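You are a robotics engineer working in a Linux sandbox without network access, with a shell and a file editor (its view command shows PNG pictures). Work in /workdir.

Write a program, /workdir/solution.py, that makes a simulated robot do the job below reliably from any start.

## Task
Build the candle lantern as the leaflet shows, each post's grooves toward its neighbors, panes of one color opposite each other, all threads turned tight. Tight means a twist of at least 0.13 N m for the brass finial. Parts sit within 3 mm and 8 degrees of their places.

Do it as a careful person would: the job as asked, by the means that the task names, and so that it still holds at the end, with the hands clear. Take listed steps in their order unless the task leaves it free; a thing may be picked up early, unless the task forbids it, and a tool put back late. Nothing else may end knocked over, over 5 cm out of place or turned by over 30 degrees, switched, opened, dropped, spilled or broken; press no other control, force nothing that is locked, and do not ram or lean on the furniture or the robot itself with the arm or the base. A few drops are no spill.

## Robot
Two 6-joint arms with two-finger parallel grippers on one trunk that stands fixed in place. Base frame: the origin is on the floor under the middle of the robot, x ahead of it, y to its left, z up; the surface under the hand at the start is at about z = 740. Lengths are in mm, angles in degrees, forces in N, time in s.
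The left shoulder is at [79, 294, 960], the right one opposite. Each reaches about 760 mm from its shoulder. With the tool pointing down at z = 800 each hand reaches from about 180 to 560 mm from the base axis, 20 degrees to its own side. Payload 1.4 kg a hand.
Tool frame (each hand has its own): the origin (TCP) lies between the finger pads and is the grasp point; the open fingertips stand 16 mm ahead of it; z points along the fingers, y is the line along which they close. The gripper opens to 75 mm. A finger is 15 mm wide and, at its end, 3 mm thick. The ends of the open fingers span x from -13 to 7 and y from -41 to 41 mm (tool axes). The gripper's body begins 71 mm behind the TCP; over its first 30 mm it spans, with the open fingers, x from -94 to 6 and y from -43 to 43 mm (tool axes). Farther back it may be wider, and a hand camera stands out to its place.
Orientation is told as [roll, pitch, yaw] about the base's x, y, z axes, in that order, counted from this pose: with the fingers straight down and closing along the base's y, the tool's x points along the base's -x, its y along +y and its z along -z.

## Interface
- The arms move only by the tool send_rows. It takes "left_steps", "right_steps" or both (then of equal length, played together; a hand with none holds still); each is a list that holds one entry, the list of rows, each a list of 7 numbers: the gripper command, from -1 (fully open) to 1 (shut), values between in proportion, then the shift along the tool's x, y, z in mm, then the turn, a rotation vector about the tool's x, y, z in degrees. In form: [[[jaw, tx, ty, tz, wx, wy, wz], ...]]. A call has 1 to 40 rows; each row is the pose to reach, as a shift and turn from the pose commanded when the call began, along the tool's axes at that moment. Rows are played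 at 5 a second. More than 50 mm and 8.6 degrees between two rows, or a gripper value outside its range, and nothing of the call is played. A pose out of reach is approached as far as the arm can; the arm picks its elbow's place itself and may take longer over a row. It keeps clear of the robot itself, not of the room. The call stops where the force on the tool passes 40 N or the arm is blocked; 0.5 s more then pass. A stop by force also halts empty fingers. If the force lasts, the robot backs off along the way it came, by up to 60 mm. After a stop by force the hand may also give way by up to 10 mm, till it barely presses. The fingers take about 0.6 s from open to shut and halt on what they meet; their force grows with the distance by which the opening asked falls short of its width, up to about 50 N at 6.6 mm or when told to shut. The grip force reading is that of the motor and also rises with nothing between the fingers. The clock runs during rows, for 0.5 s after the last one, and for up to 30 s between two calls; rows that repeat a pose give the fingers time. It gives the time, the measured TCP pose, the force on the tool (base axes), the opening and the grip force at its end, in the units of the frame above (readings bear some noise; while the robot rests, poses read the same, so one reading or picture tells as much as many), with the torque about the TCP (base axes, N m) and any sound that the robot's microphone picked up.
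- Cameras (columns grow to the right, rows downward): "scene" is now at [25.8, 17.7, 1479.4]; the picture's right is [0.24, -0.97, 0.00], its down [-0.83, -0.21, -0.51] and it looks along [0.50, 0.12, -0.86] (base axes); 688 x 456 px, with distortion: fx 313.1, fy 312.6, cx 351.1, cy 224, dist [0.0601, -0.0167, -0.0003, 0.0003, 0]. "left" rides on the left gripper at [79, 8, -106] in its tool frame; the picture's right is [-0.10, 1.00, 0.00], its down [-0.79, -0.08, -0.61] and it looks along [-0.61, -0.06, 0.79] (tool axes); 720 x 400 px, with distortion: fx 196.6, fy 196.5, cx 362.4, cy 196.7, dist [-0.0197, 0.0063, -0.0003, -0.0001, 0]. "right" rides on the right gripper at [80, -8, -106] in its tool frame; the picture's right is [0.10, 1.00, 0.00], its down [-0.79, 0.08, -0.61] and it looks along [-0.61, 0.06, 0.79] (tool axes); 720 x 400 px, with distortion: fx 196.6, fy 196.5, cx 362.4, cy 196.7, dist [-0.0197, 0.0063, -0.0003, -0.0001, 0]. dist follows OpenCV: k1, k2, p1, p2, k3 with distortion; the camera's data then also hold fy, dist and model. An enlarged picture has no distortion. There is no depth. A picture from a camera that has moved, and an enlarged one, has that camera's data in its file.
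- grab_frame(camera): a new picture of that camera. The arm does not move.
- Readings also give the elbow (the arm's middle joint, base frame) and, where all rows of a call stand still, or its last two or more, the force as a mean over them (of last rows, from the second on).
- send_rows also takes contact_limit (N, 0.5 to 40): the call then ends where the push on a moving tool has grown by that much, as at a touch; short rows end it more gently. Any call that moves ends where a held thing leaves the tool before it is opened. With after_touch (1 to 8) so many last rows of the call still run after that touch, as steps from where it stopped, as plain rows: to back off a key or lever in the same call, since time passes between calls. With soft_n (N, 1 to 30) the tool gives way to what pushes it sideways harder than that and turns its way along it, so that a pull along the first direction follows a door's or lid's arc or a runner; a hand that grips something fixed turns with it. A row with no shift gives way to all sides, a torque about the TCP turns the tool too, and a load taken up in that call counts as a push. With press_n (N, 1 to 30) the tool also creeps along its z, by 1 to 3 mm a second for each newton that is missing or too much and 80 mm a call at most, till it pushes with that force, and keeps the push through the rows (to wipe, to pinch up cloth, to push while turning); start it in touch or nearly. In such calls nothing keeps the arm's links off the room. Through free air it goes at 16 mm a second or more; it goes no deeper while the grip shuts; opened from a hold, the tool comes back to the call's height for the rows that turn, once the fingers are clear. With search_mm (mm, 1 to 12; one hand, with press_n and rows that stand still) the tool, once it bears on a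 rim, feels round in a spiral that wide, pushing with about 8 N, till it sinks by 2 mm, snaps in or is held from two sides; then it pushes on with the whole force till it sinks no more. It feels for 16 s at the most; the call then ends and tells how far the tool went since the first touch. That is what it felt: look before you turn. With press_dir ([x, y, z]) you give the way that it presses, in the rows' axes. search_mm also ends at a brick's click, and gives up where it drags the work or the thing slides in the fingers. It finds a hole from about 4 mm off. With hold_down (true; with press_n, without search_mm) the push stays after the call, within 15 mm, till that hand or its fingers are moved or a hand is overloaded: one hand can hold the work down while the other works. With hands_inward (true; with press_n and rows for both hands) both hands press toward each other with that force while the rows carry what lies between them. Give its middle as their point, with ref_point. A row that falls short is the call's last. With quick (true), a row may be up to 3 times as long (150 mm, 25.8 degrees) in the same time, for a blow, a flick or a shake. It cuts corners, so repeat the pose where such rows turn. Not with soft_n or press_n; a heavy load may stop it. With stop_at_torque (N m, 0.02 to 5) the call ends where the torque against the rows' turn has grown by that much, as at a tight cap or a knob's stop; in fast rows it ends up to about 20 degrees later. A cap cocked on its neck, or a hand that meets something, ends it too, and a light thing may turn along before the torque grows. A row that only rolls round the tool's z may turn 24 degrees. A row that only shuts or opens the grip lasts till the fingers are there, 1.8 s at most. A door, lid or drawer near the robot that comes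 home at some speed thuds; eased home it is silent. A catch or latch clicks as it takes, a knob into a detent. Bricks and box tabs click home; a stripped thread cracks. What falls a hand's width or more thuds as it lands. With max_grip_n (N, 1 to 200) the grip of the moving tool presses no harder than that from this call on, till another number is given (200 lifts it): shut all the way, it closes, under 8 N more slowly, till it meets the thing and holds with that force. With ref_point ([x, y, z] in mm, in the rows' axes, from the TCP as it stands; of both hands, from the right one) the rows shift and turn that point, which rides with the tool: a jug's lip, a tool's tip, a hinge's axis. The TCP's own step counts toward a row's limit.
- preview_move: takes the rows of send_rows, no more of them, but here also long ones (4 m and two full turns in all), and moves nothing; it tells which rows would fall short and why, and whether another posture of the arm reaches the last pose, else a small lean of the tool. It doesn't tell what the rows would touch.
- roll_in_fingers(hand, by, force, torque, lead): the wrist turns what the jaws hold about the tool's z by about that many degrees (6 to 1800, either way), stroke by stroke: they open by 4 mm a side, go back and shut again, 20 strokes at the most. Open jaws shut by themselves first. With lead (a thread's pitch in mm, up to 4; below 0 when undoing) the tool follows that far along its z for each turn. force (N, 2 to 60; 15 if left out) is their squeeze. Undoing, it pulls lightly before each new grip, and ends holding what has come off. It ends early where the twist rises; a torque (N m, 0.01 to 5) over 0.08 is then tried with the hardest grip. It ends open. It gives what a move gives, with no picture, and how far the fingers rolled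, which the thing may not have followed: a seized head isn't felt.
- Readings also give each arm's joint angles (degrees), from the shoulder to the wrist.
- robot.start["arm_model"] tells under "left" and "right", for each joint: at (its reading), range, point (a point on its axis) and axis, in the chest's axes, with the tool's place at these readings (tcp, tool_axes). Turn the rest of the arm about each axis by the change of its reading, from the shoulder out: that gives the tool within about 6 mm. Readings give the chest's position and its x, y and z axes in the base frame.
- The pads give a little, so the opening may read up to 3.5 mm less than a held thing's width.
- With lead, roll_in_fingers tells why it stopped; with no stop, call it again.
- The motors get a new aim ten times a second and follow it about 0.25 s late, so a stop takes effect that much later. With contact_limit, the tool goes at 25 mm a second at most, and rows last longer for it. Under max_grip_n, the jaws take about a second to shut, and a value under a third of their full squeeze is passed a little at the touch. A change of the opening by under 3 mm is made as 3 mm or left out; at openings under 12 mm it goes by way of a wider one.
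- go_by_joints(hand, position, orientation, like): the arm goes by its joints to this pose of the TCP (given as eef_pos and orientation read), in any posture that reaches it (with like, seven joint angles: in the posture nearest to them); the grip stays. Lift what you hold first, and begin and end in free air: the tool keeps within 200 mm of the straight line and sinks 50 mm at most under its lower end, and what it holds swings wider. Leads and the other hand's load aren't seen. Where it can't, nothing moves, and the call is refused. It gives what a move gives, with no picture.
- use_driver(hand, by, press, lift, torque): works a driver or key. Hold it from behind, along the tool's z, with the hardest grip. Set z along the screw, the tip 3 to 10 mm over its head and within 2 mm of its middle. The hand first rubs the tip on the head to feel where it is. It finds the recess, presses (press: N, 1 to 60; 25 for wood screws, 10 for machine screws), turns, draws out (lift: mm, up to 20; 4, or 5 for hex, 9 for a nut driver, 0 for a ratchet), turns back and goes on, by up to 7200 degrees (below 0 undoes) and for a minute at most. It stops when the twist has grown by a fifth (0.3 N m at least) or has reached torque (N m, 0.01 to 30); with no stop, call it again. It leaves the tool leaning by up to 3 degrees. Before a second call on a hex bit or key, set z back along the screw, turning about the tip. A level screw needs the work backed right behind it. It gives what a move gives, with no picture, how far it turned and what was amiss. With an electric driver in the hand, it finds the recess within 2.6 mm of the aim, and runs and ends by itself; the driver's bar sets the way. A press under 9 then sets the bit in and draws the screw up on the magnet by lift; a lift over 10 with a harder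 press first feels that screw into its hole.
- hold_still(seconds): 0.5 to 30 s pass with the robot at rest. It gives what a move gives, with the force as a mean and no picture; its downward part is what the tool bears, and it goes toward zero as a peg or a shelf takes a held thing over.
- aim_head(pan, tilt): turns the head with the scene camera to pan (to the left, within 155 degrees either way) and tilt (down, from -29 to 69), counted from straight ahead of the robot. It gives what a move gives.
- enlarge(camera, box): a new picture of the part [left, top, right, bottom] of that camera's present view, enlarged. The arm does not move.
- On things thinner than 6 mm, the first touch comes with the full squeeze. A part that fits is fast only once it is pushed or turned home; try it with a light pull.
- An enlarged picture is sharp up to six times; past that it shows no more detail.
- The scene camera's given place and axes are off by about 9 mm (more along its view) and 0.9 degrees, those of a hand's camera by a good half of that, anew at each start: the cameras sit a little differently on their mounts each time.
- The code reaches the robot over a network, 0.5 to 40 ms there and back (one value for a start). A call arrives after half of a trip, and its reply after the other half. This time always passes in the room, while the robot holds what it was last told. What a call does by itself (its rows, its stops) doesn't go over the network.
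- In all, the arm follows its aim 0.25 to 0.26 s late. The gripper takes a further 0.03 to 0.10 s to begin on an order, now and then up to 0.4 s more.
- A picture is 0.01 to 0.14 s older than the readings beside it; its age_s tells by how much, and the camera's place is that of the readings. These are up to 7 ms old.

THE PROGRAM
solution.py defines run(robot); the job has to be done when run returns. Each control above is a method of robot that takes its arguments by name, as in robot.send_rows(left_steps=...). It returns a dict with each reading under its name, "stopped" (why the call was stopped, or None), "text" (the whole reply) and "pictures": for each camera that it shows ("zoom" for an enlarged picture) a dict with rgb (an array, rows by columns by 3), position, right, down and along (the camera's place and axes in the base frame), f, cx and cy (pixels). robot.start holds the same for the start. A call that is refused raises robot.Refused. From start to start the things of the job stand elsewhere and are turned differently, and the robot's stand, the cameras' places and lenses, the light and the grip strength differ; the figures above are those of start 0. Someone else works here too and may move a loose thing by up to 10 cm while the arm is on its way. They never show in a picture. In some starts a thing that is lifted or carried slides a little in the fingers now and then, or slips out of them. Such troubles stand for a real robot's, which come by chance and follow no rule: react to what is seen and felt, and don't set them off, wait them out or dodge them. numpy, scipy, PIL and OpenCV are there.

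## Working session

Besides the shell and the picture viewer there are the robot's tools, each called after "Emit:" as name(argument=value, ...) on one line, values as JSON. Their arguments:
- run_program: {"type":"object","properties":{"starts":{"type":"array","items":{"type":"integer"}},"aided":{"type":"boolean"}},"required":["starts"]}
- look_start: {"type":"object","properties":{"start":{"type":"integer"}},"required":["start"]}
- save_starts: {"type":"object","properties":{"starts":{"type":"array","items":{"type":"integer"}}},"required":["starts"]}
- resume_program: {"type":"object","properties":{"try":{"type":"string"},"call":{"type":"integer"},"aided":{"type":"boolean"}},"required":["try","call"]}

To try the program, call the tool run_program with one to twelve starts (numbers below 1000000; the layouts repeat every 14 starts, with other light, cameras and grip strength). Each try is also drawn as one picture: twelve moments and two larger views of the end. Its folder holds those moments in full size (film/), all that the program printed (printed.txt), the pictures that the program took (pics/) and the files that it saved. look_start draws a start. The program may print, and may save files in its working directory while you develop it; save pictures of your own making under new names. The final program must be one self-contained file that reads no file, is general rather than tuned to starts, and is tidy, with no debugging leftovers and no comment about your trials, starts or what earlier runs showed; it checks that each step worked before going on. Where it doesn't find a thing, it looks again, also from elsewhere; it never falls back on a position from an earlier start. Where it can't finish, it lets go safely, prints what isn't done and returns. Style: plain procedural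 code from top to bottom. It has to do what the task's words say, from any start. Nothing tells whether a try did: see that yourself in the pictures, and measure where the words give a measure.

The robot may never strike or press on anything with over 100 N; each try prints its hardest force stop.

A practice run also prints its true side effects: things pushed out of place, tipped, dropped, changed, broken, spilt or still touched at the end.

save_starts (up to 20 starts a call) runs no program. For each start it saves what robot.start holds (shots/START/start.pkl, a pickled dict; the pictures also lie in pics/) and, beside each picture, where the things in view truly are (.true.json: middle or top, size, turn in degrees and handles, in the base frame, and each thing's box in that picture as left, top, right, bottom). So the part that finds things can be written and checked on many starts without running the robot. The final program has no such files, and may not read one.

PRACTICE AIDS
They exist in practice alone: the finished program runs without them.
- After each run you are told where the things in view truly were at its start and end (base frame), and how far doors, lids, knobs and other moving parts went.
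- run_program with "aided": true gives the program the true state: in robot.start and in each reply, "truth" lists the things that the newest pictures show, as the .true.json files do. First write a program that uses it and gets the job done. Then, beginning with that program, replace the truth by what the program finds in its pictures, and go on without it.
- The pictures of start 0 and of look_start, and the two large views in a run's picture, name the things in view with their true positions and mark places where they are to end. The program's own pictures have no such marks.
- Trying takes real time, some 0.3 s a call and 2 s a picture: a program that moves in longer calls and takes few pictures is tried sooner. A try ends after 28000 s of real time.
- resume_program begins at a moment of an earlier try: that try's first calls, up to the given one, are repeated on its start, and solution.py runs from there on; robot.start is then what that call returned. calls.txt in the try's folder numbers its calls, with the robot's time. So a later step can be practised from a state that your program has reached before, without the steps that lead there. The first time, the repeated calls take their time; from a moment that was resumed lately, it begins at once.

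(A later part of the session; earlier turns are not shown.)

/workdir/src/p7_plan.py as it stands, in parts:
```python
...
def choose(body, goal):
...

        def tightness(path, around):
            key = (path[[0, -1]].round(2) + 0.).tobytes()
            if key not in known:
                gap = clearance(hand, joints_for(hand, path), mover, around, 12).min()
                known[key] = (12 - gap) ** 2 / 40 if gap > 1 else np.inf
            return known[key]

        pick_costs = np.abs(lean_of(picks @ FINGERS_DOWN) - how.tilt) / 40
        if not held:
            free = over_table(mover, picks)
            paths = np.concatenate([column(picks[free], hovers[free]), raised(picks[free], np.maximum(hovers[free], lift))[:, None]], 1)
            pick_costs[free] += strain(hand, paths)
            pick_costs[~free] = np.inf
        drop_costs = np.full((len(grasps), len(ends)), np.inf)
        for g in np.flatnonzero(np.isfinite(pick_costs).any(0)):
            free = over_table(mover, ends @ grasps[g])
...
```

```bash
cd /workdir/src; sed -i 's/np.abs(lean_of(picks @ FINGERS_DOWN) - how.tilt)/np.abs(180 - lean_of(picks) - how.tilt)/' p7_plan.py; export OMP_NUM_THREADS=1; (for a in "0 1 2 3 4 5 6" "7 8 9 10 11 12 13"; do python3 t_n.py $a 2>&1 | tail -n 12 & done; wait) | cut -c1-420
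```

```text
Trying again: no free way for the right arm
L7 [330. -40.] 9s sim 344 146MB  fr:r10/5^ ba:l20/0^ cu:l25/2(289 0.6) ca:l30/1(301 0.8) po:r30/1(300 0.7) po:r35/1(269 1.0) po:r45/1(231 0.8) po:r40/4(341 0.8) po:r20/1* pi:l25/0(310 0.9) pi:l35/1 FAIL 
L8 [390. -20.] 28s sim 657 171MB  fi:r15/3^ ba:l20/0^ cu:l25/2(339 0.9) ca:l30/1(314 0.9) po:r30/1(243 0.9) po:r35/1(252 0.8) po:r40/1(269 1.0) po:r30/4(273 1.0) po:r20/1* pi:l60/4(216 0.9) ra:l55/5* pi:l40/1(232 0.9) te:l40/1(312 0.9) te:l55/2(300 1.0) ra:l50/3* fr:r30/2(259 0.7) fi:l20/2(248 1.0) fi:r15/2(279 1.0) fi:r15/2(226 1.0) fi:r25/2(267 1.0) r210 l210 r150 l135
L9 [330.   0.] 23s sim 649 198MB  fr:r10/4^ ba:l20/0^ cu:l25/3(307 0.8) ca:l30/1(291 0.9) po:r50/1(237 0.8) po:l50/1(271 0.8) po:r55/2(223 0.7) po:l60/5(229 0.9) po:r20/1* pi:l25/0(275 0.8) pi:l35/1(279 0.9) te:l30/1(300 1.0) ra:l40/2* te:l50/1(230 1.0) fr:r10/1(237 1.0) fi:r15/2(244 1.0) fi:r15/2(280 0.7) fi:r15/2(239 0.9) fi:r25/2(237 1.0) r210 r210 l210 l210
L10 [330.   0.] 24s sim 641 213MB  fr:r10/4^ ba:l20/0^ cu:l30/3(281 0.6) ca:l30/1(266 0.8) po:l50/1(235 0.7) po:r50/1(235 0.7) po:r55/2(245 0.7) po:l55/5(239 0.8) po:r20/1* pi:l25/0(309 0.7) pi:l35/1(285 0.9) te:l25/1(352 1.0) ra:l40/2* te:l40/1(287 0.9) fr:r10/1(241 1.0) fi:r15/2(282 0.8) fi:r15/2(292 0.7) fi:r25/2(259 0.6) fi:l35/2(293 0.9) l210 r210 l210 r210
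L11 [330. -20.] 30s sim 631 213MB  fr:r10/5^ fi:r15/3^ ba:l20/0^ cu:l25/2(282 0.7) ca:l30/1(296 0.9) po:r30/1(273 0.7) po:r35/1(231 0.3) po:r40/1(266 1.0) po:r35/4(276 0.8) po:r20/1* pi:l25/0(301 0.9) pi:l35/1(356 0.8) te:l30/1(277 1.0) te:l40/1(317 0.9) fr:r10/1(277 0.7) fi:r15/2(255 1.0) fi:r15/2(269 1.0) fi:r15/2(280 0.8) fi:r25/2(275 1.0) r210 r210 l210 l195
L12 [300. -30.] 24s sim 636 213MB  fi:r15/4^ ba:l20/0^ cu:l25/3(264 0.5) ca:l30/1(303 0.9) po:r25/1(248 0.5) po:r25/1(250 0.7) po:l35/1(242 0.8) po:r25/4(268 1.0) po:r20/1* pi:l25/0(284 0.6) pi:l30/1(302 0.9) te:l30/1(258 1.0) te:l40/1(258 1.0) fr:l10/1(294 0.6) fi:r15/2(296 0.5) fi:r15/2(273 1.0) fi:l15/2(273 0.4) fi:r50/5(223 1.0) l210 r210 r210 l210
L13 [330.   0.] 29s sim 693 213MB  cu:r20/1^ fi:l15/3^ ba:r20/0^ cu:l25/2(306 0.7) ca:l30/2(305 0.9) po:r25/1(291 0.8) po:r40/1(233 1.0) po:r35/4(239 0.8) po:r20/1* po:r40/4(272 1.0) po:l20/1* pi:l25/0(306 0.7) pi:l35/1(287 0.9) te:l25/1(277 1.0) te:l35/2(290 0.9) fr:r10/1(287 0.5) fi:r15/2(241 1.0) fi:r15/2(248 0.8) fi:l15/2(245 0.5) fi:r25/2(234 0.9) r210 r210 l210 l210
L0 [330.   0.] 23s sim 622 160MB  fr:r10/4^ ba:l20/0^ cu:l25/3(295 0.8) ca:l30/1(274 0.9) po:r30/1(293 0.8) po:l35/1(270 1.0) po:l45/1(240 0.8) po:r35/4(267 0.6) po:r20/1* pi:l25/0(279 0.9) pi:l35/1(238 0.8) te:l30/1(265 0.9) te:l40/1(331 0.9) fr:r10/1(266 0.7) fi:r15/2(264 0.6) fi:r15/2(272 0.9) fi:l30/2(260 0.5) fi:r40/2(231 0.9) r210 r210 l210 l210
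L1 [310.   0.] 25s sim 633 193MB  fr:r10/4^ ba:l20/0^ cu:l25/2(294 0.6) ca:l30/1(274 0.9) po:r25/1(274 0.7) po:r30/1(260 0.6) po:l35/1(235 0.8) po:l40/4(277 1.0) po:r20/1* pi:l25/0(261 0.8) pi:l30/2(280 0.7) te:l30/2(263 1.0) ra:l40/2* te:l50/1(225 1.0) ra:l40/1* fr:r10/1(241 1.0) fi:r15/2(272 1.0) fi:r15/2(281 0.5) fi:l15/2(263 0.5) l210 r210 r210
Trying again: no free way for the left arm
L2 [300. -30.] 8s sim 224 193MB  fi:l15/3^ ba:l20/0^ cu:r25/2(292 0.7) ca:l40/5(246 0.7) po:r25/1(279 0.8) po:l30/1(250 0.8) po:l55/2 FAIL 
L3 [330.  10.] 31s sim 672 193MB  fr:r10/4^ fi:l15/4^ ba:l20/0^ cu:l25/2(312 0.8) ca:r30/1(271 0.8) po:r25/1(291 0.7) po:l35/1(268 1.0) po:r55/2(241 0.8) po:r35/4(249 0.6) po:r20/1* pi:l25/0(250 0.7) pi:l35/3(340 0.9) ra:l50/3* te:l25/1(241 1.0) te:l40/1(286 1.0) ra:l40/1* fr:r10/1(230 1.0) fi:l15/2(255 1.0) fi:r15/2(275 1.0) fi:r35/2(254 1.0) fi:r40/3(276 0.9) l210 r210 l210 r210
L4 [300.   0.] 30s sim 641 193MB  fr:r10/4^ ba:l20/0^ cu:l25/3(308 0.9) ca:l30/1(332 0.9) po:r25/1(275 0.6) po:r25/1(258 0.8) po:l35/1(267 0.8) po:r30/4(260 0.9) po:l20/1* pi:l25/0(281 0.7) pi:l35/1(273 0.7) te:l35/1(241 0.9) ra:l40/2* te:l50/1(272 1.0) fr:r10/1(228 1.0) fi:l15/2(247 1.0) fi:r15/2(484 0.6) fi:l25/2(227 0.6) fi:r15/2(326 0.7) l210 r210 r210 l210
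L5 [300. -30.] 36s sim 633 193MB  fr:r10/4^ ba:l20/0^ cu:l25/3(298 0.5) ca:l30/1(301 0.9) po:r25/1(262 0.6) po:r25/1(244 0.9) po:r35/1(278 1.0) po:l40/4(277 1.0) po:r20/1* pi:l25/0(263 0.7) pi:l30/1(268 0.9) te:l30/1(260 1.0) te:l40/1(314 0.9) fr:r10/1(243 0.6) fi:r20/2(254 1.0) fi:l15/2(262 0.4) fi:l35/2(261 0.9) fi:r45/3(235 0.8) r210 l210 l210 r210
L6 [330.   0.] 25s sim 625 193MB  fr:r10/4^ ba:l10/0^ cu:l25/2(300 0.7) ca:l30/1(343 0.9) po:r25/1(285 0.8) po:l35/1(273 1.0) po:r40/1(263 1.0) po:r35/4(241 0.8) po:r20/1* pi:l25/0(249 0.7) pi:l35/1(295 0.8) te:l30/1(279 1.0) te:l35/2(291 0.9) fr:r10/1(267 0.6) fi:l20/2(240 1.0) fi:r15/2(258 0.4) fi:r15/2(247 1.0) fi:r35/2(251 0.5) r210 l210 r210 l210
```

```bash
cd /workdir; ls -la src; wc -l src/p*.py
```

```text
total 292
drwxr-xr-x  2 agent agent  4096 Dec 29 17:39 .
drwxr-xr-x 11 agent agent  4096 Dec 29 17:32 ..
-rw-r--r--  1 agent agent  1347 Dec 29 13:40 e_prev.py
-rw-r--r--  1 agent agent  1082 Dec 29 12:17 e_settle.py
-rw-r--r--  1 agent agent  1031 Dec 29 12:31 e_survey.py
-rw-r--r--  1 agent agent  1825 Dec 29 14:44 e_turn.py
-rw-r--r--  1 agent agent   408 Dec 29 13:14 ed.py
-rw-r--r--  1 agent agent  3113 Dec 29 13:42 fake.py
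-rw-r--r--  1 agent agent    99 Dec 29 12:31 mk.sh
-rw-r--r--  1 agent agent  9122 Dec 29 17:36 p1_kin.py
-rw-r--r--  1 agent agent 10673 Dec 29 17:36 p2_shapes.py
-rw-r--r--  1 agent agent 12443 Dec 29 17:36 p3_move.py
-rw-r--r--  1 agent agent 17083 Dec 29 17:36 p4_see.py
-rw-r--r--  1 agent agent 12943 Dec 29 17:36 p5_find.py
-rw-r--r--  1 agent agent  4684 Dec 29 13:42 p6_cal.py
-rw-r--r--  1 agent agent 14370 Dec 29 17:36 p6z_hunt.py
-rw-r--r--  1 agent agent  9304 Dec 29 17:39 p7_plan.py
-rw-r--r--  1 agent agent 10975 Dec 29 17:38 p8_act.py
-rw-r--r--  1 agent agent  3882 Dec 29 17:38 p8z_turn.py
-rw-r--r--  1 agent agent 12234 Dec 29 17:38 p9_job.py
-rw-r--r--  1 agent agent   532 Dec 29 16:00 plan_view.py
-rw-r--r--  1 agent agent   368 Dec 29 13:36 rs.sh
-rw-r--r--  1 agent agent  2205 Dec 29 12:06 t_a.py
-rw-r--r--  1 agent agent  1417 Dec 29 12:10 t_b.py
-rw-r--r--  1 agent agent  3283 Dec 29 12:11 t_c.py
-rw-r--r--  1 agent agent  3404 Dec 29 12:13 t_c2.py
-rw-r--r--  1 agent agent  3152 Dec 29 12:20 t_c3.py
-rw-r--r--  1 agent agent   954 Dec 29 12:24 t_d.py
-rw-r--r--  1 agent agent   690 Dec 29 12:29 t_e.py
-rw-r--r--  1 agent agent    86 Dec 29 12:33 t_f.py
-rw-r--r--  1 agent agent  1679 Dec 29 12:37 t_g.py
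-rw-r--r--  1 agent agent   739 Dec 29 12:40 t_h.py
-rw-r--r--  1 agent agent   525 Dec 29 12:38 t_i.py
-rw-r--r--  1 agent agent   862 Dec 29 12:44 t_j.py
-rw-r--r--  1 agent agent  1107 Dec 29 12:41 t_k.py
-rw-r--r--  1 agent agent  2116 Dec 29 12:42 t_l.py
-rw-r--r--  1 agent agent   955 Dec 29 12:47 t_m.py
-rw-r--r--  1 agent agent  1853 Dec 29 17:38 t_n.py
-rw-r--r--  1 agent agent   725 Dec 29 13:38 t_o.py
-rw-r--r--  1 agent agent   583 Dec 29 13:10 t_p.py
-rw-r--r--  1 agent agent   756 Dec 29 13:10 t_q.py
-rw-r--r--  1 agent agent   737 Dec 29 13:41 t_r.py
-rw-r--r--  1 agent agent   970 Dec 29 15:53 t_s.py
-rw-r--r--  1 agent agent  1897 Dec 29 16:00 t_t.py
-rw-r--r--  1 agent agent   177 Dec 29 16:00 t_u.py
-rw-r--r--  1 agent agent  1475 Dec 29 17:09 t_v.py
-rw-r--r--  1 agent agent   910 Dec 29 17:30 t_w.py
-rw-r--r--  1 agent agent  7506 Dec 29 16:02 x_dev.py
   228 src/p1_kin.py
   251 src/p2_shapes.py
   294 src/p3_move.py
   318 src/p4_see.py
   253 src/p5_find.py
    92 src/p6_cal.py
   268 src/p6z_hunt.py
   184 src/p7_plan.py
   255 src/p8_act.py
    90 src/p8z_turn.py
   288 src/p9_job.py
     7 src/plan_view.py
  2528 total
```

```bash
cd /workdir/src; cat p1_kin.py p2_shapes.py
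```

```text
"""Builds the candle lantern.

The program keeps a small model of the table: each thing has a shape and a pose, and the poses are fitted to the
edges and colours in the pictures. Both arms are first calibrated against that model. Each part is then taken,
lined up with its place under the eyes of the hand cameras, set in by feel and checked.
Lengths are in mm, angles in degrees, forces in N. A pose is a 4 x 4 matrix.
"""
from functools import lru_cache
from types import SimpleNamespace as Record

import cv2
import numpy as np
from scipy.optimize import least_squares
from scipy.sparse.csgraph import dijkstra
from scipy.spatial import ConvexHull, cKDTree
from scipy.spatial.transform import Rotation

TABLE = 740.
PEDESTAL = np.array([162., 450., 862.])
SIDE = {'left': 1., 'right': -1.}
OTHER = {'left': 'right', 'right': 'left'}
JOINT_LOW = np.array([-148., -88., 25., -88., 2., -118.])
JOINT_HIGH = np.array([173., 118., 175., 88., 178., 118.])
# The usual size and the spread of an arm's errors, in the order of arm_errors.
ERROR_MEAN, ERROR_SPREAD = np.array([
    (0, 1), (.4, .7), (-.3, .9), (1, 2.5), (0, 2.2), (0, 2.5), (0, 15), (0, 10), (-1, 4), (0, .3), (-.95, .4), (0, .2),
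    (0, 3), (0, 5), (0, 7), (0, .5), (0, .4), (0, .4),
    (0, .01), (.04, .02), (.1, .1), (.23, .2), (.12, .2), (0, .01), (0, .01), (.02, .03), (0, .02), (.17, .12), (.24, .15), (0, .01)]).T
AHEAD, LEFT, UP = np.eye(3)
FINGERS_DOWN = np.diag([-1., 1., -1.])

world = Record(robot=None, reply=None, bodies={}, arms={}, lenses={}, random=np.random.default_rng(0))


class Trouble(Exception):
    """A step did not go as planned. The suspect is a thing that may not lie as the model has it."""

    def __init__(self, text, suspect=None):
        super().__init__(text)
        self.suspect = suspect


# ---------------------------------------------------------------- poses

def rotation(vector):
    vector = np.asarray(vector, float)
    matrices = Rotation.from_rotvec(vector.reshape(-1, 3), degrees=True).as_matrix()
    return matrices.reshape(vector.shape[:-1] + (3, 3))


def about(axis, angle):
    return rotation(np.asarray(angle, float)[..., None] * axis)


def pose(position=(0, 0, 0), axes=np.eye(3)):
    position = np.asarray(position, float)
    T = np.zeros(np.broadcast_shapes(position.shape[:-1], axes.shape[:-2]) + (4, 4))
    T[..., :3, :3], T[..., :3, 3], T[..., 3, 3] = axes, position, 1
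    return T


def upright(position=(0, 0, 0), yaw=0.):
    return pose(position, about(UP, yaw))


def tool(position, yaw=0., tilt=0.):
    """A hand whose fingers point down, swung by tilt toward the direction yaw."""
    return pose(position, about(UP, yaw) @ about([0, -1, 0], tilt) @ FINGERS_DOWN)


def raised(T, height):
    return pose(np.asarray(height, float)[..., None] * UP) @ T


def inverse(T):
    return np.linalg.inv(T)


def apply(T, points):
    return np.asarray(points, float) @ np.swapaxes(T[..., :3, :3], -1, -2) + T[..., None, :3, 3]


def from_six(six):
    six = np.asarray(six, float)
    return pose(six[..., :3], rotation(six[..., 3:]))


def to_six(T):
    turn = Rotation.from_matrix(T[..., :3, :3].reshape(-1, 3, 3)).as_rotvec(degrees=True)
    return np.concatenate([T[..., :3, 3], turn.reshape(T.shape[:-2] + (3,))], -1)


def length(vector):
    return np.linalg.norm(vector, axis=-1)


def unit(vector):
    return vector / np.maximum(length(vector), 1e-9)[..., None]


def piecewise(function, items, size):
    """A function of many items, worked out in parts to spare memory."""
    return np.concatenate([function(items[i:i + size]) for i in range(0, max(len(items), 1), size)])


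def wrap(angle, period=360.):
    return (angle + period / 2) % period - period / 2


def yaw_of(T):
    return np.degrees(np.arctan2(T[..., 1, 0] - T[..., 0, 1], T[..., 0, 0] + T[..., 1, 1]))


def lean_of(T):
    return np.degrees(np.arccos(np.clip(T[..., 2, 2], -1, 1)))


def bearing(vector):
    return np.degrees(np.arctan2(vector[..., 1], vector[..., 0]))


def between(A, B, step, turn=7.):
    """Poses along the straight way from A to B, without A."""
    six = to_six(inverse(A) @ B)
    count = int(np.ceil(max(length(six[:3]) / step, length(six[3:]) / turn, 1e-6)))
    return A @ from_six(np.arange(1, count + 1)[:, None] / count * six)


# ---------------------------------------------------------------- arms

def shoulder(hand):
    return np.array([60., 300. * SIDE[hand], 960.])


def arm_plane(azimuth):
    """The normal of the arm's plane, and a function for the direction in it at an angle from the vertical."""
    ahead = about(UP, azimuth)
    return ahead[..., 1], lambda a: np.sin(np.radians(a))[..., None] * ahead[..., 0] + np.cos(np.radians(a))[..., None] * UP


def chain(hand, joints):
    """The pose of the tool, and the places of shoulder, elbow and the two wrist joints."""
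    side = SIDE[hand]
    q = np.moveaxis(np.asarray(joints, float), -1, 0)
    normal, way = arm_plane(-side * q[0])
    root = shoulder(hand) + 20 * way(90.)
    elbow = root + 264 * way(q[1])
    bend = elbow + 245 * way(q[1] + q[2]) + 60 * way(q[1] + q[2] - 90)
    pitch = q[1] + q[2] + q[3]
    wrist = bend + 74 * way(pitch)
    axes = about(side * way(pitch - 90), q[4] - 90) @ np.stack([-way(pitch - 90), normal, way(pitch)], -1)
    axes = axes @ about(UP, -side * q[5])
    return pose(wrist + axes @ [44, 0, 166.6], axes), np.stack([root, elbow, bend, wrist], -2)


def solve_joints(hand, T):
    """The joint angles for a pose of the tool; not a number where it is out of reach."""
    side = SIDE[hand]
    x, z = T[..., :3, 0], T[..., :3, 2]
    wrist = T[..., :3, 3] - 44 * x - 166.6 * z - shoulder(hand)
    azimuth = bearing(wrist)
    normal, way = arm_plane(azimuth)
    pitch = wrap(np.degrees(np.arctan2((z * way(90.)).sum(-1), z[..., 2])) - 108) + 108
    bend = wrist - 20 * way(90.) - 74 * way(pitch)
    forearm = np.hypot(245, 60)
    cosine = (length(bend) ** 2 - 264 ** 2 - forearm ** 2) / (2 * 264 * forearm)
    fold = np.arccos(np.where(np.abs(cosine) <= 1, cosine, np.nan))
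    q1 = np.degrees(np.arctan2((bend * way(90.)).sum(-1), bend[..., 2])
                    - np.arctan2(forearm * np.sin(fold), 264 + forearm * cosine))
    q2 = np.degrees(fold + np.arctan2(60, 245))
    q4 = 90 + side * np.degrees(np.arcsin(np.clip((z * normal).sum(-1), -1, 1)))
    back = -way(pitch - 90)
    q5 = -side * np.degrees(np.arctan2((np.cross(back, x) * z).sum(-1), (back * x).sum(-1)))
    return np.stack([-side * azimuth, q1, q2, pitch - q1 - q2, q4, q5], -1)


def arm_errors(hand, errors):
    """What sets an arm's true pose apart from its readings: joint offsets, its root's pose, droop and camera mount."""
    root = pose(shoulder(hand)) @ from_six(errors[6:12]) @ pose(-shoulder(hand))
    return Record(values=errors, offsets=errors[:6], root=root, mount=from_six(errors[12:18]), stretch=errors[18:24], play=errors[24:])


def deviation(hand, joints, errors):
    """By how much the true joint angles exceed the readings: the arm's weight bends the joints and takes up their play."""
    T, points = chain(hand, joints)
    _, way = arm_plane(-SIDE[hand] * joints[..., 0])
    weight = T[..., :3, :] @ (-30, 0, -110, 1)
    root, elbow, bend, far = np.moveaxis((np.concatenate([points[..., :3, :], weight[..., None, :]], -2) * way(90.)[..., None, :]).sum(-1), -1, 0)
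    sideways = SIDE[hand] * (np.cross(UP, weight - points[..., 3, :]) * way(joints[..., 1:4].sum(-1) - 90)).sum(-1)
    moments = np.stack([0 * far, far + .8 * bend + elbow - 2.8 * root, far + .8 * bend - 1.8 * elbow, far - bend, sideways, 0 * far], -1) / 100
    return errors.offsets + errors.stretch * moments + errors.play * np.tanh(5 * moments)


def true_joints(hand, readings, errors):
    joints = readings + errors.offsets
    for _ in range(3):
        joints = readings + deviation(hand, joints, errors)
    return joints


def joints_for(hand, T):
    """The true joint angles that bring the tool to a true pose."""
    return solve_joints(hand, inverse(world.arms[hand].errors.root) @ T)


def tool_at(hand, joints):
    return world.arms[hand].errors.root @ chain(hand, joints)[0]


def slack(hand, joints):
    """How far the joints are from their limits and the wrist from the shoulder's axis; negative out of reach."""
    both = np.stack([joints, joints - world.arms[hand].errors.offsets])
    upper, fore, pitch = np.moveaxis(np.radians(np.cumsum(joints[..., 1:4], -1)), -1, 0)
    wrist = 20 + 264 * np.sin(upper) + 245 * np.sin(fore) - 60 * np.cos(fore) + 74 * np.sin(pitch)
    return np.nan_to_num(np.minimum(np.minimum(both - JOINT_LOW, JOINT_HIGH - both).min((0, -1)), (wrist - 90) / 4), nan=-99.)


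def along_links(points):
    share = np.linspace(0, 1, 6, endpoint=False)[:, None]
    links = [points[..., i:i + 1, :] * (1 - share) + points[..., i + 1:i + 2, :] * share for i in (0, 1)]
    return np.concatenate(links + [points[..., 2:, :]], -2)


def arm_balls(hand, joints):
    """The middles of balls of radius BALL that cover the arm from the shoulder to the wrist."""
    return along_links(apply(world.arms[hand].errors.root, chain(hand, joints)[1]))


# ---------------------------------------------------------------- shapes
# A shape has convex solids (for hiding, colour and clearance) and the edges that show in pictures.

BALL = 52.
CORNERS = np.array([(1, 1), (-1, 1), (-1, -1), (1, -1)])
BASE_TOP, POCKET_FLOOR, RECESS_FLOOR, ROD_TOP, ROD_PITCH = 20., 15., 16., 159., 50.
POST_HEIGHT, PANE_HEIGHT, FRAME_HEIGHT, CUP_FLOOR = 124., 119., 10., 3.
HOLDER_TOP, RACK_FLOOR, RACK_TOP = 12., 8., 28.
SLOTS = (-67.5, -22.5, 22.5, 67.5)
PANES = ('pink pane', 'teal pane')
ROUND = ('cup', 'candle', 'finial')
QUARTERS = upright(yaw=np.arange(0., 360, 90))
PEG_SEATS = pose([(x, 0, HOLDER_TOP) for x in (-75, -25, 25, 75)])
SLOT_SEATS = pose([(0, y, RACK_FLOOR) for y in SLOTS])
# The places of the parts in the lantern. A finial's is where it stands on its rod before it is turned.
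SEATS = {'cup': pose([(0, 0, RECESS_FLOOR)]),
         'candle': pose([(0, 0, RECESS_FLOOR + CUP_FLOOR)]),
         'post': QUARTERS @ pose((-ROD_PITCH, -ROD_PITCH, POCKET_FLOOR)),
         'frame': pose([(0, 0, POCKET_FLOOR + POST_HEIGHT)]),
         'finial': QUARTERS @ pose((-ROD_PITCH, -ROD_PITCH, ROD_TOP - 4.5)),
         **dict.fromkeys(PANES, QUARTERS @ pose((0, ROD_PITCH, BASE_TOP)))}


def rectangle(half_x, half_y, x=0., y=0.):
    return CORNERS * (half_x, half_y) + (x, y)


def circle(radius, x=0., y=0., count=12):
    angle = np.arange(count) * 2 * np.pi / count
    return np.column_stack([x + radius * np.cos(angle), y + radius * np.sin(angle)])


def all_round(count):
    """Directions spread evenly over the sphere."""
    z, angle = np.linspace(-1, 1, count), 2.4 * np.arange(count)
    return np.column_stack([np.sqrt(1 - z ** 2) * np.cos(angle), np.sqrt(1 - z ** 2) * np.sin(angle), z])


def at_height(outline, z):
    return np.column_stack([outline, np.full(len(outline), z)])


def prism(outline, low, high):
    return np.vstack([at_height(outline, low), at_height(outline, high)])


def rim(outline, z):
    points = at_height(outline, z)
    return list(zip(points, np.roll(points, -1, 0)))


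def ring(radius, z, x=0., y=0.):
    return rim(circle(radius, x, y, int(16 + 4 * radius)), z)


def cage(outline, low, high, bevel=.4):
    low, high = low + bevel, high - bevel
    return rim(outline, low) + rim(outline, high) + list(zip(at_height(outline, low), at_height(outline, high)))


def line_points(lines, spacing=1.):
    """Points along lines, and the direction of the line at each."""
    points, ways = [np.zeros((0, 3))], [np.zeros((0, 3))]
    for start, end in np.array(lines, float):
        count = max(int(length(end - start) / spacing), 1)
        points.append(start + (end - start) * (np.arange(count)[:, None] + .5) / count)
        ways.append(np.tile((end - start) / length(end - start), (count, 1)))
    return np.vstack(points), np.vstack(ways)


def faces_of(corners):
    """The planes of a convex solid, as rows of normal and offset."""
    planes = ConvexHull(corners).equations
    return planes[np.unique(planes.round(4) + 0., axis=0, return_index=True)[1]]


def skin_of(corners, spacing=7.):
    """Points spread over a convex solid."""
    points = []
    for a, b, c in corners[ConvexHull(corners).simplices]:
        count = int(np.ceil(max(length(a - b), length(b - c), length(c - a)) / spacing * 1.5))
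        i, j = np.array([(i, j) for i in range(count + 1) for j in range(count + 1 - i)]).T / count
        points.append(a + i[:, None] * (b - a) + j[:, None] * (c - a))
    points = np.vstack(points)
    return points[np.unique((points // spacing).astype(int), axis=0, return_index=True)[1]]


def shape(colour, solids, lines=(), tubes=(), balls=()):
    """Tubes are upright, as x, y, low, high and radius; balls lie on the axis, as height and radius."""
    outer = [prism(circle(r, x, y), low, high) for x, y, low, high, r in tubes]
    outer += [all_round(12) * r + height * UP for height, r in balls]
    solids = [np.asarray(solid, float) for solid in solids] + outer
    corners = np.vstack(solids)
    low, high = corners.min(0), corners.max(0)
    skins = [skin_of(solid) for solid in solids]
    points, ways = line_points(lines) if len(lines) else (np.zeros((0, 3)),) * 2
    box = prism(rectangle(*(high - low)[:2] / 2, *(high + low)[:2] / 2), low[2], high[2])
    return Record(colour=colour, solids=solids, faces=[faces_of(solid) for solid in solids], skin=np.vstack(skins),
                  paint=np.vstack(skins[:max(len(solids) - len(outer), 1)]), points=points, ways=ways, tubes=tubes,
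                  balls=balls, box=box, middle=(low + high) / 2, radius=length(high - low) / 2)


def base_shape():
    lines = cage(rectangle(69.8, 69.8), 0, BASE_TOP) + ring(26.1, BASE_TOP - .4)
    for x, y in CORNERS * ROD_PITCH:
        lines += rim(rectangle(10.85, 10.85, x, y), BASE_TOP - .4) + ring(1.5, ROD_TOP - .2, x, y)
    rods = [(x, y, BASE_TOP, ROD_TOP - 1, 2.25) for x, y in CORNERS * ROD_PITCH]
    return shape('walnut', [prism(rectangle(70, 70), 0, BASE_TOP)], lines, rods)


def frame_shape():
    lines = cage(rectangle(70, 70), 0, FRAME_HEIGHT) + cage(rectangle(38.2, 38.2), 0, FRAME_HEIGHT)
    for x, y in CORNERS * ROD_PITCH:
        lines += ring(3.45, FRAME_HEIGHT - .4, x, y)
    bars = [rectangle(70, 16, 0, 54 * s) for s in (1, -1)] + [rectangle(16, 70, 54 * s, 0) for s in (1, -1)]
    return shape('walnut', [prism(bar, 0, FRAME_HEIGHT) for bar in bars], lines)


def post_shape(low=0.):
    """The grooves are in the faces toward +x and +y. Edges are kept from the height low on."""
    g, d = 3., 4.5
    outline = np.array([(-10, -10), (10, -10), (10, -g), (d, -g), (d, g), (10, g), (10, 10), (g, 10), (g, d), (-g, d),
                        (-g, 10), (-10, 10)])
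    blocks = [rectangle((x + 10) / 2, (y + 10) / 2, (x - 10) / 2, (y - 10) / 2) for x, y in ((d, d), (10, -g), (-g, 10))]
    blocks.append(rectangle((10 - g) / 2, (10 - g) / 2, (10 + g) / 2, (10 + g) / 2))
    lines = cage(outline * .992, low, POST_HEIGHT)[len(outline) * (low > 0):] + ring(2.8, POST_HEIGHT)
    return shape('pine', [prism(block, low, POST_HEIGHT) for block in blocks], lines)


def block_shape(colour, blocks):
    return shape(colour, [prism(*block) for block in blocks], sum((cage(*block) for block in blocks), []))


def rack_shape():
    ridges = [(rectangle(55, 4.4, 0, y + 7.5 * s), RACK_FLOOR, RACK_TOP) for y in SLOTS for s in (1, -1)]
    return block_shape('pine', [(rectangle(55, 90), 0, RACK_FLOOR)] + ridges)


def leaflet_shape():
    """A leaning board; its origin lies under the dark square of its view from above."""
    def on_board(points):
        return apply(pose((-101, -26, 1), about([1, 0, 0], 54)), at_height(np.array(points, float), 0))

    lines = [((-203, v), (203, v)) for v in (7, 94, 181, 268)] + [((u, 94), (u, 268)) for u in (-101, 101)]
    lines += [((u, 7), (u, 268)) for u in (-203, 0, 203)]
    for corners in (rectangle(210, 148.5, 0, 148.5), rectangle(35, 34.5, 101, 44)):
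        lines += list(zip(corners, np.roll(corners, 1, 0)))
    board = on_board(rectangle(210, 148.5, 0, 148.5))
    form = shape('walnut', [np.vstack([board, board * (1, 1, 0)])], [on_board(line) for line in lines])
    form.paint = on_board(np.vstack([circle(radius, 101, 44, 24) for radius in (18, 24, 30)]))
    return form


@lru_cache
def hand_shape(side, opening):
    solids = [prism(rectangle(50, 43, -44), -90, -70), prism(circle(30, -44), -140, -90),
              prism(rectangle(14, 19, -81), -112, -90), prism(circle(50, -46), -200, -140),
              prism(rectangle(46, 9, 30, 5 * side), -132, -118), prism(rectangle(17, 14, 85, 8 * side), -141, -107)]
    for s in (1, -1):
        flip = np.array([1, s, 1])
        sections = [(16, -6, 5, 2.5), (-6, -20, 7, 5.5), (-40, -60, 8, 19), (-56, -94, 8, 24), (-71, -94, 8, 24)]
        slices = [at_height(np.array([(x, opening / 2 + y) for x in (low, high) for y in (0, thick)]), z) * flip
                  for z, low, high, thick in sections]
        solids += [np.vstack(slices[:2]), np.vstack(slices[1:3]), np.vstack(slices[2:])]
    solids.append(prism(rectangle(50, opening / 2 + 1, -44), -71, -61))
    return shape('grey', solids)


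SHAPES = {
    'base': base_shape(),
    'frame': frame_shape(),
    'post': post_shape(),
    'holder': block_shape('pine', [(rectangle(100, 28), 0, HOLDER_TOP)]),
    'rack': rack_shape(),
    'leaflet': leaflet_shape(),
    'pink pane': block_shape('pink', [(rectangle(44.5, 2.5), 0, PANE_HEIGHT)]),
    'teal pane': block_shape('teal', [(rectangle(44.5, 2.5), 0, PANE_HEIGHT)]),
    'cup': shape('brass', [], ring(24.7, .3) + ring(24.7, 18) + ring(22.4, 18), [(0, 0, 0, 18, 24.8)]),
    'candle': shape('ivory', [], ring(19.8, .3) + ring(19.7, 67.7), [(0, 0, 0, 68, 20)]),
    'finial': shape('brass', [], ring(10.6, .2) + ring(10.6, 12), [(0, 0, 0, 12, 10.7)], [(18.9, 6.3)]),
}
POST_HEAD = post_shape(POST_HEIGHT - 8)


# ---------------------------------------------------------------- the model of the table
# A body lies at the pose "local" in its parent: on the table, in a holder, in the lantern or in a hand.

NOWHERE = pose((0, 0, -1e4))


def add_body(name, kind, local, parent=None):
    world.bodies[name] = Record(name=name, kind=kind, shape=SHAPES.get(kind), local=local, parent=parent,
                                last=None, fallen=False, tight=False)
    return world.bodies[name]


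def where(body):
    return body.local if body.parent is None else where(body.parent) @ body.local


def put(body, T):
    body.local = T if body.parent is None else inverse(where(body.parent)) @ T


def attach(body, parent):
    T = where(body)
    body.parent = parent
    put(body, T)


def lineage(body):
    return [] if body is None else [body] + lineage(body.parent)


def family(root):
    """A body with all that it carries."""
    return [b for b in world.bodies.values() if b.shape and any(a is root for a in lineage(b))]


def things(*kinds):
    return [b for b in world.bodies.values() if b.kind in (kinds or SHAPES)]


def spot(body):
    return where(body)[:3, 3]


def found(body):
    return spot(body)[2] > 0


def lose(body):
    """Notes that a body has to be looked for."""
    if found(body):
        body.last = where(body)
    body.parent, body.local, body.fallen, body.tight = None, NOWHERE, False, False


def skin_points(bodies):
    return np.vstack([apply(where(b), b.shape.skin) for b in bodies] + [np.zeros((0, 3))])


def standing_but(ignore):
    return [b for b in standing() if not any(b is i for i in ignore)]


def standing():
    """The things that are known to be on the table or on each other."""
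    return [b for b in things() if found(b) and lineage(b)[-1].kind != 'hand']
```

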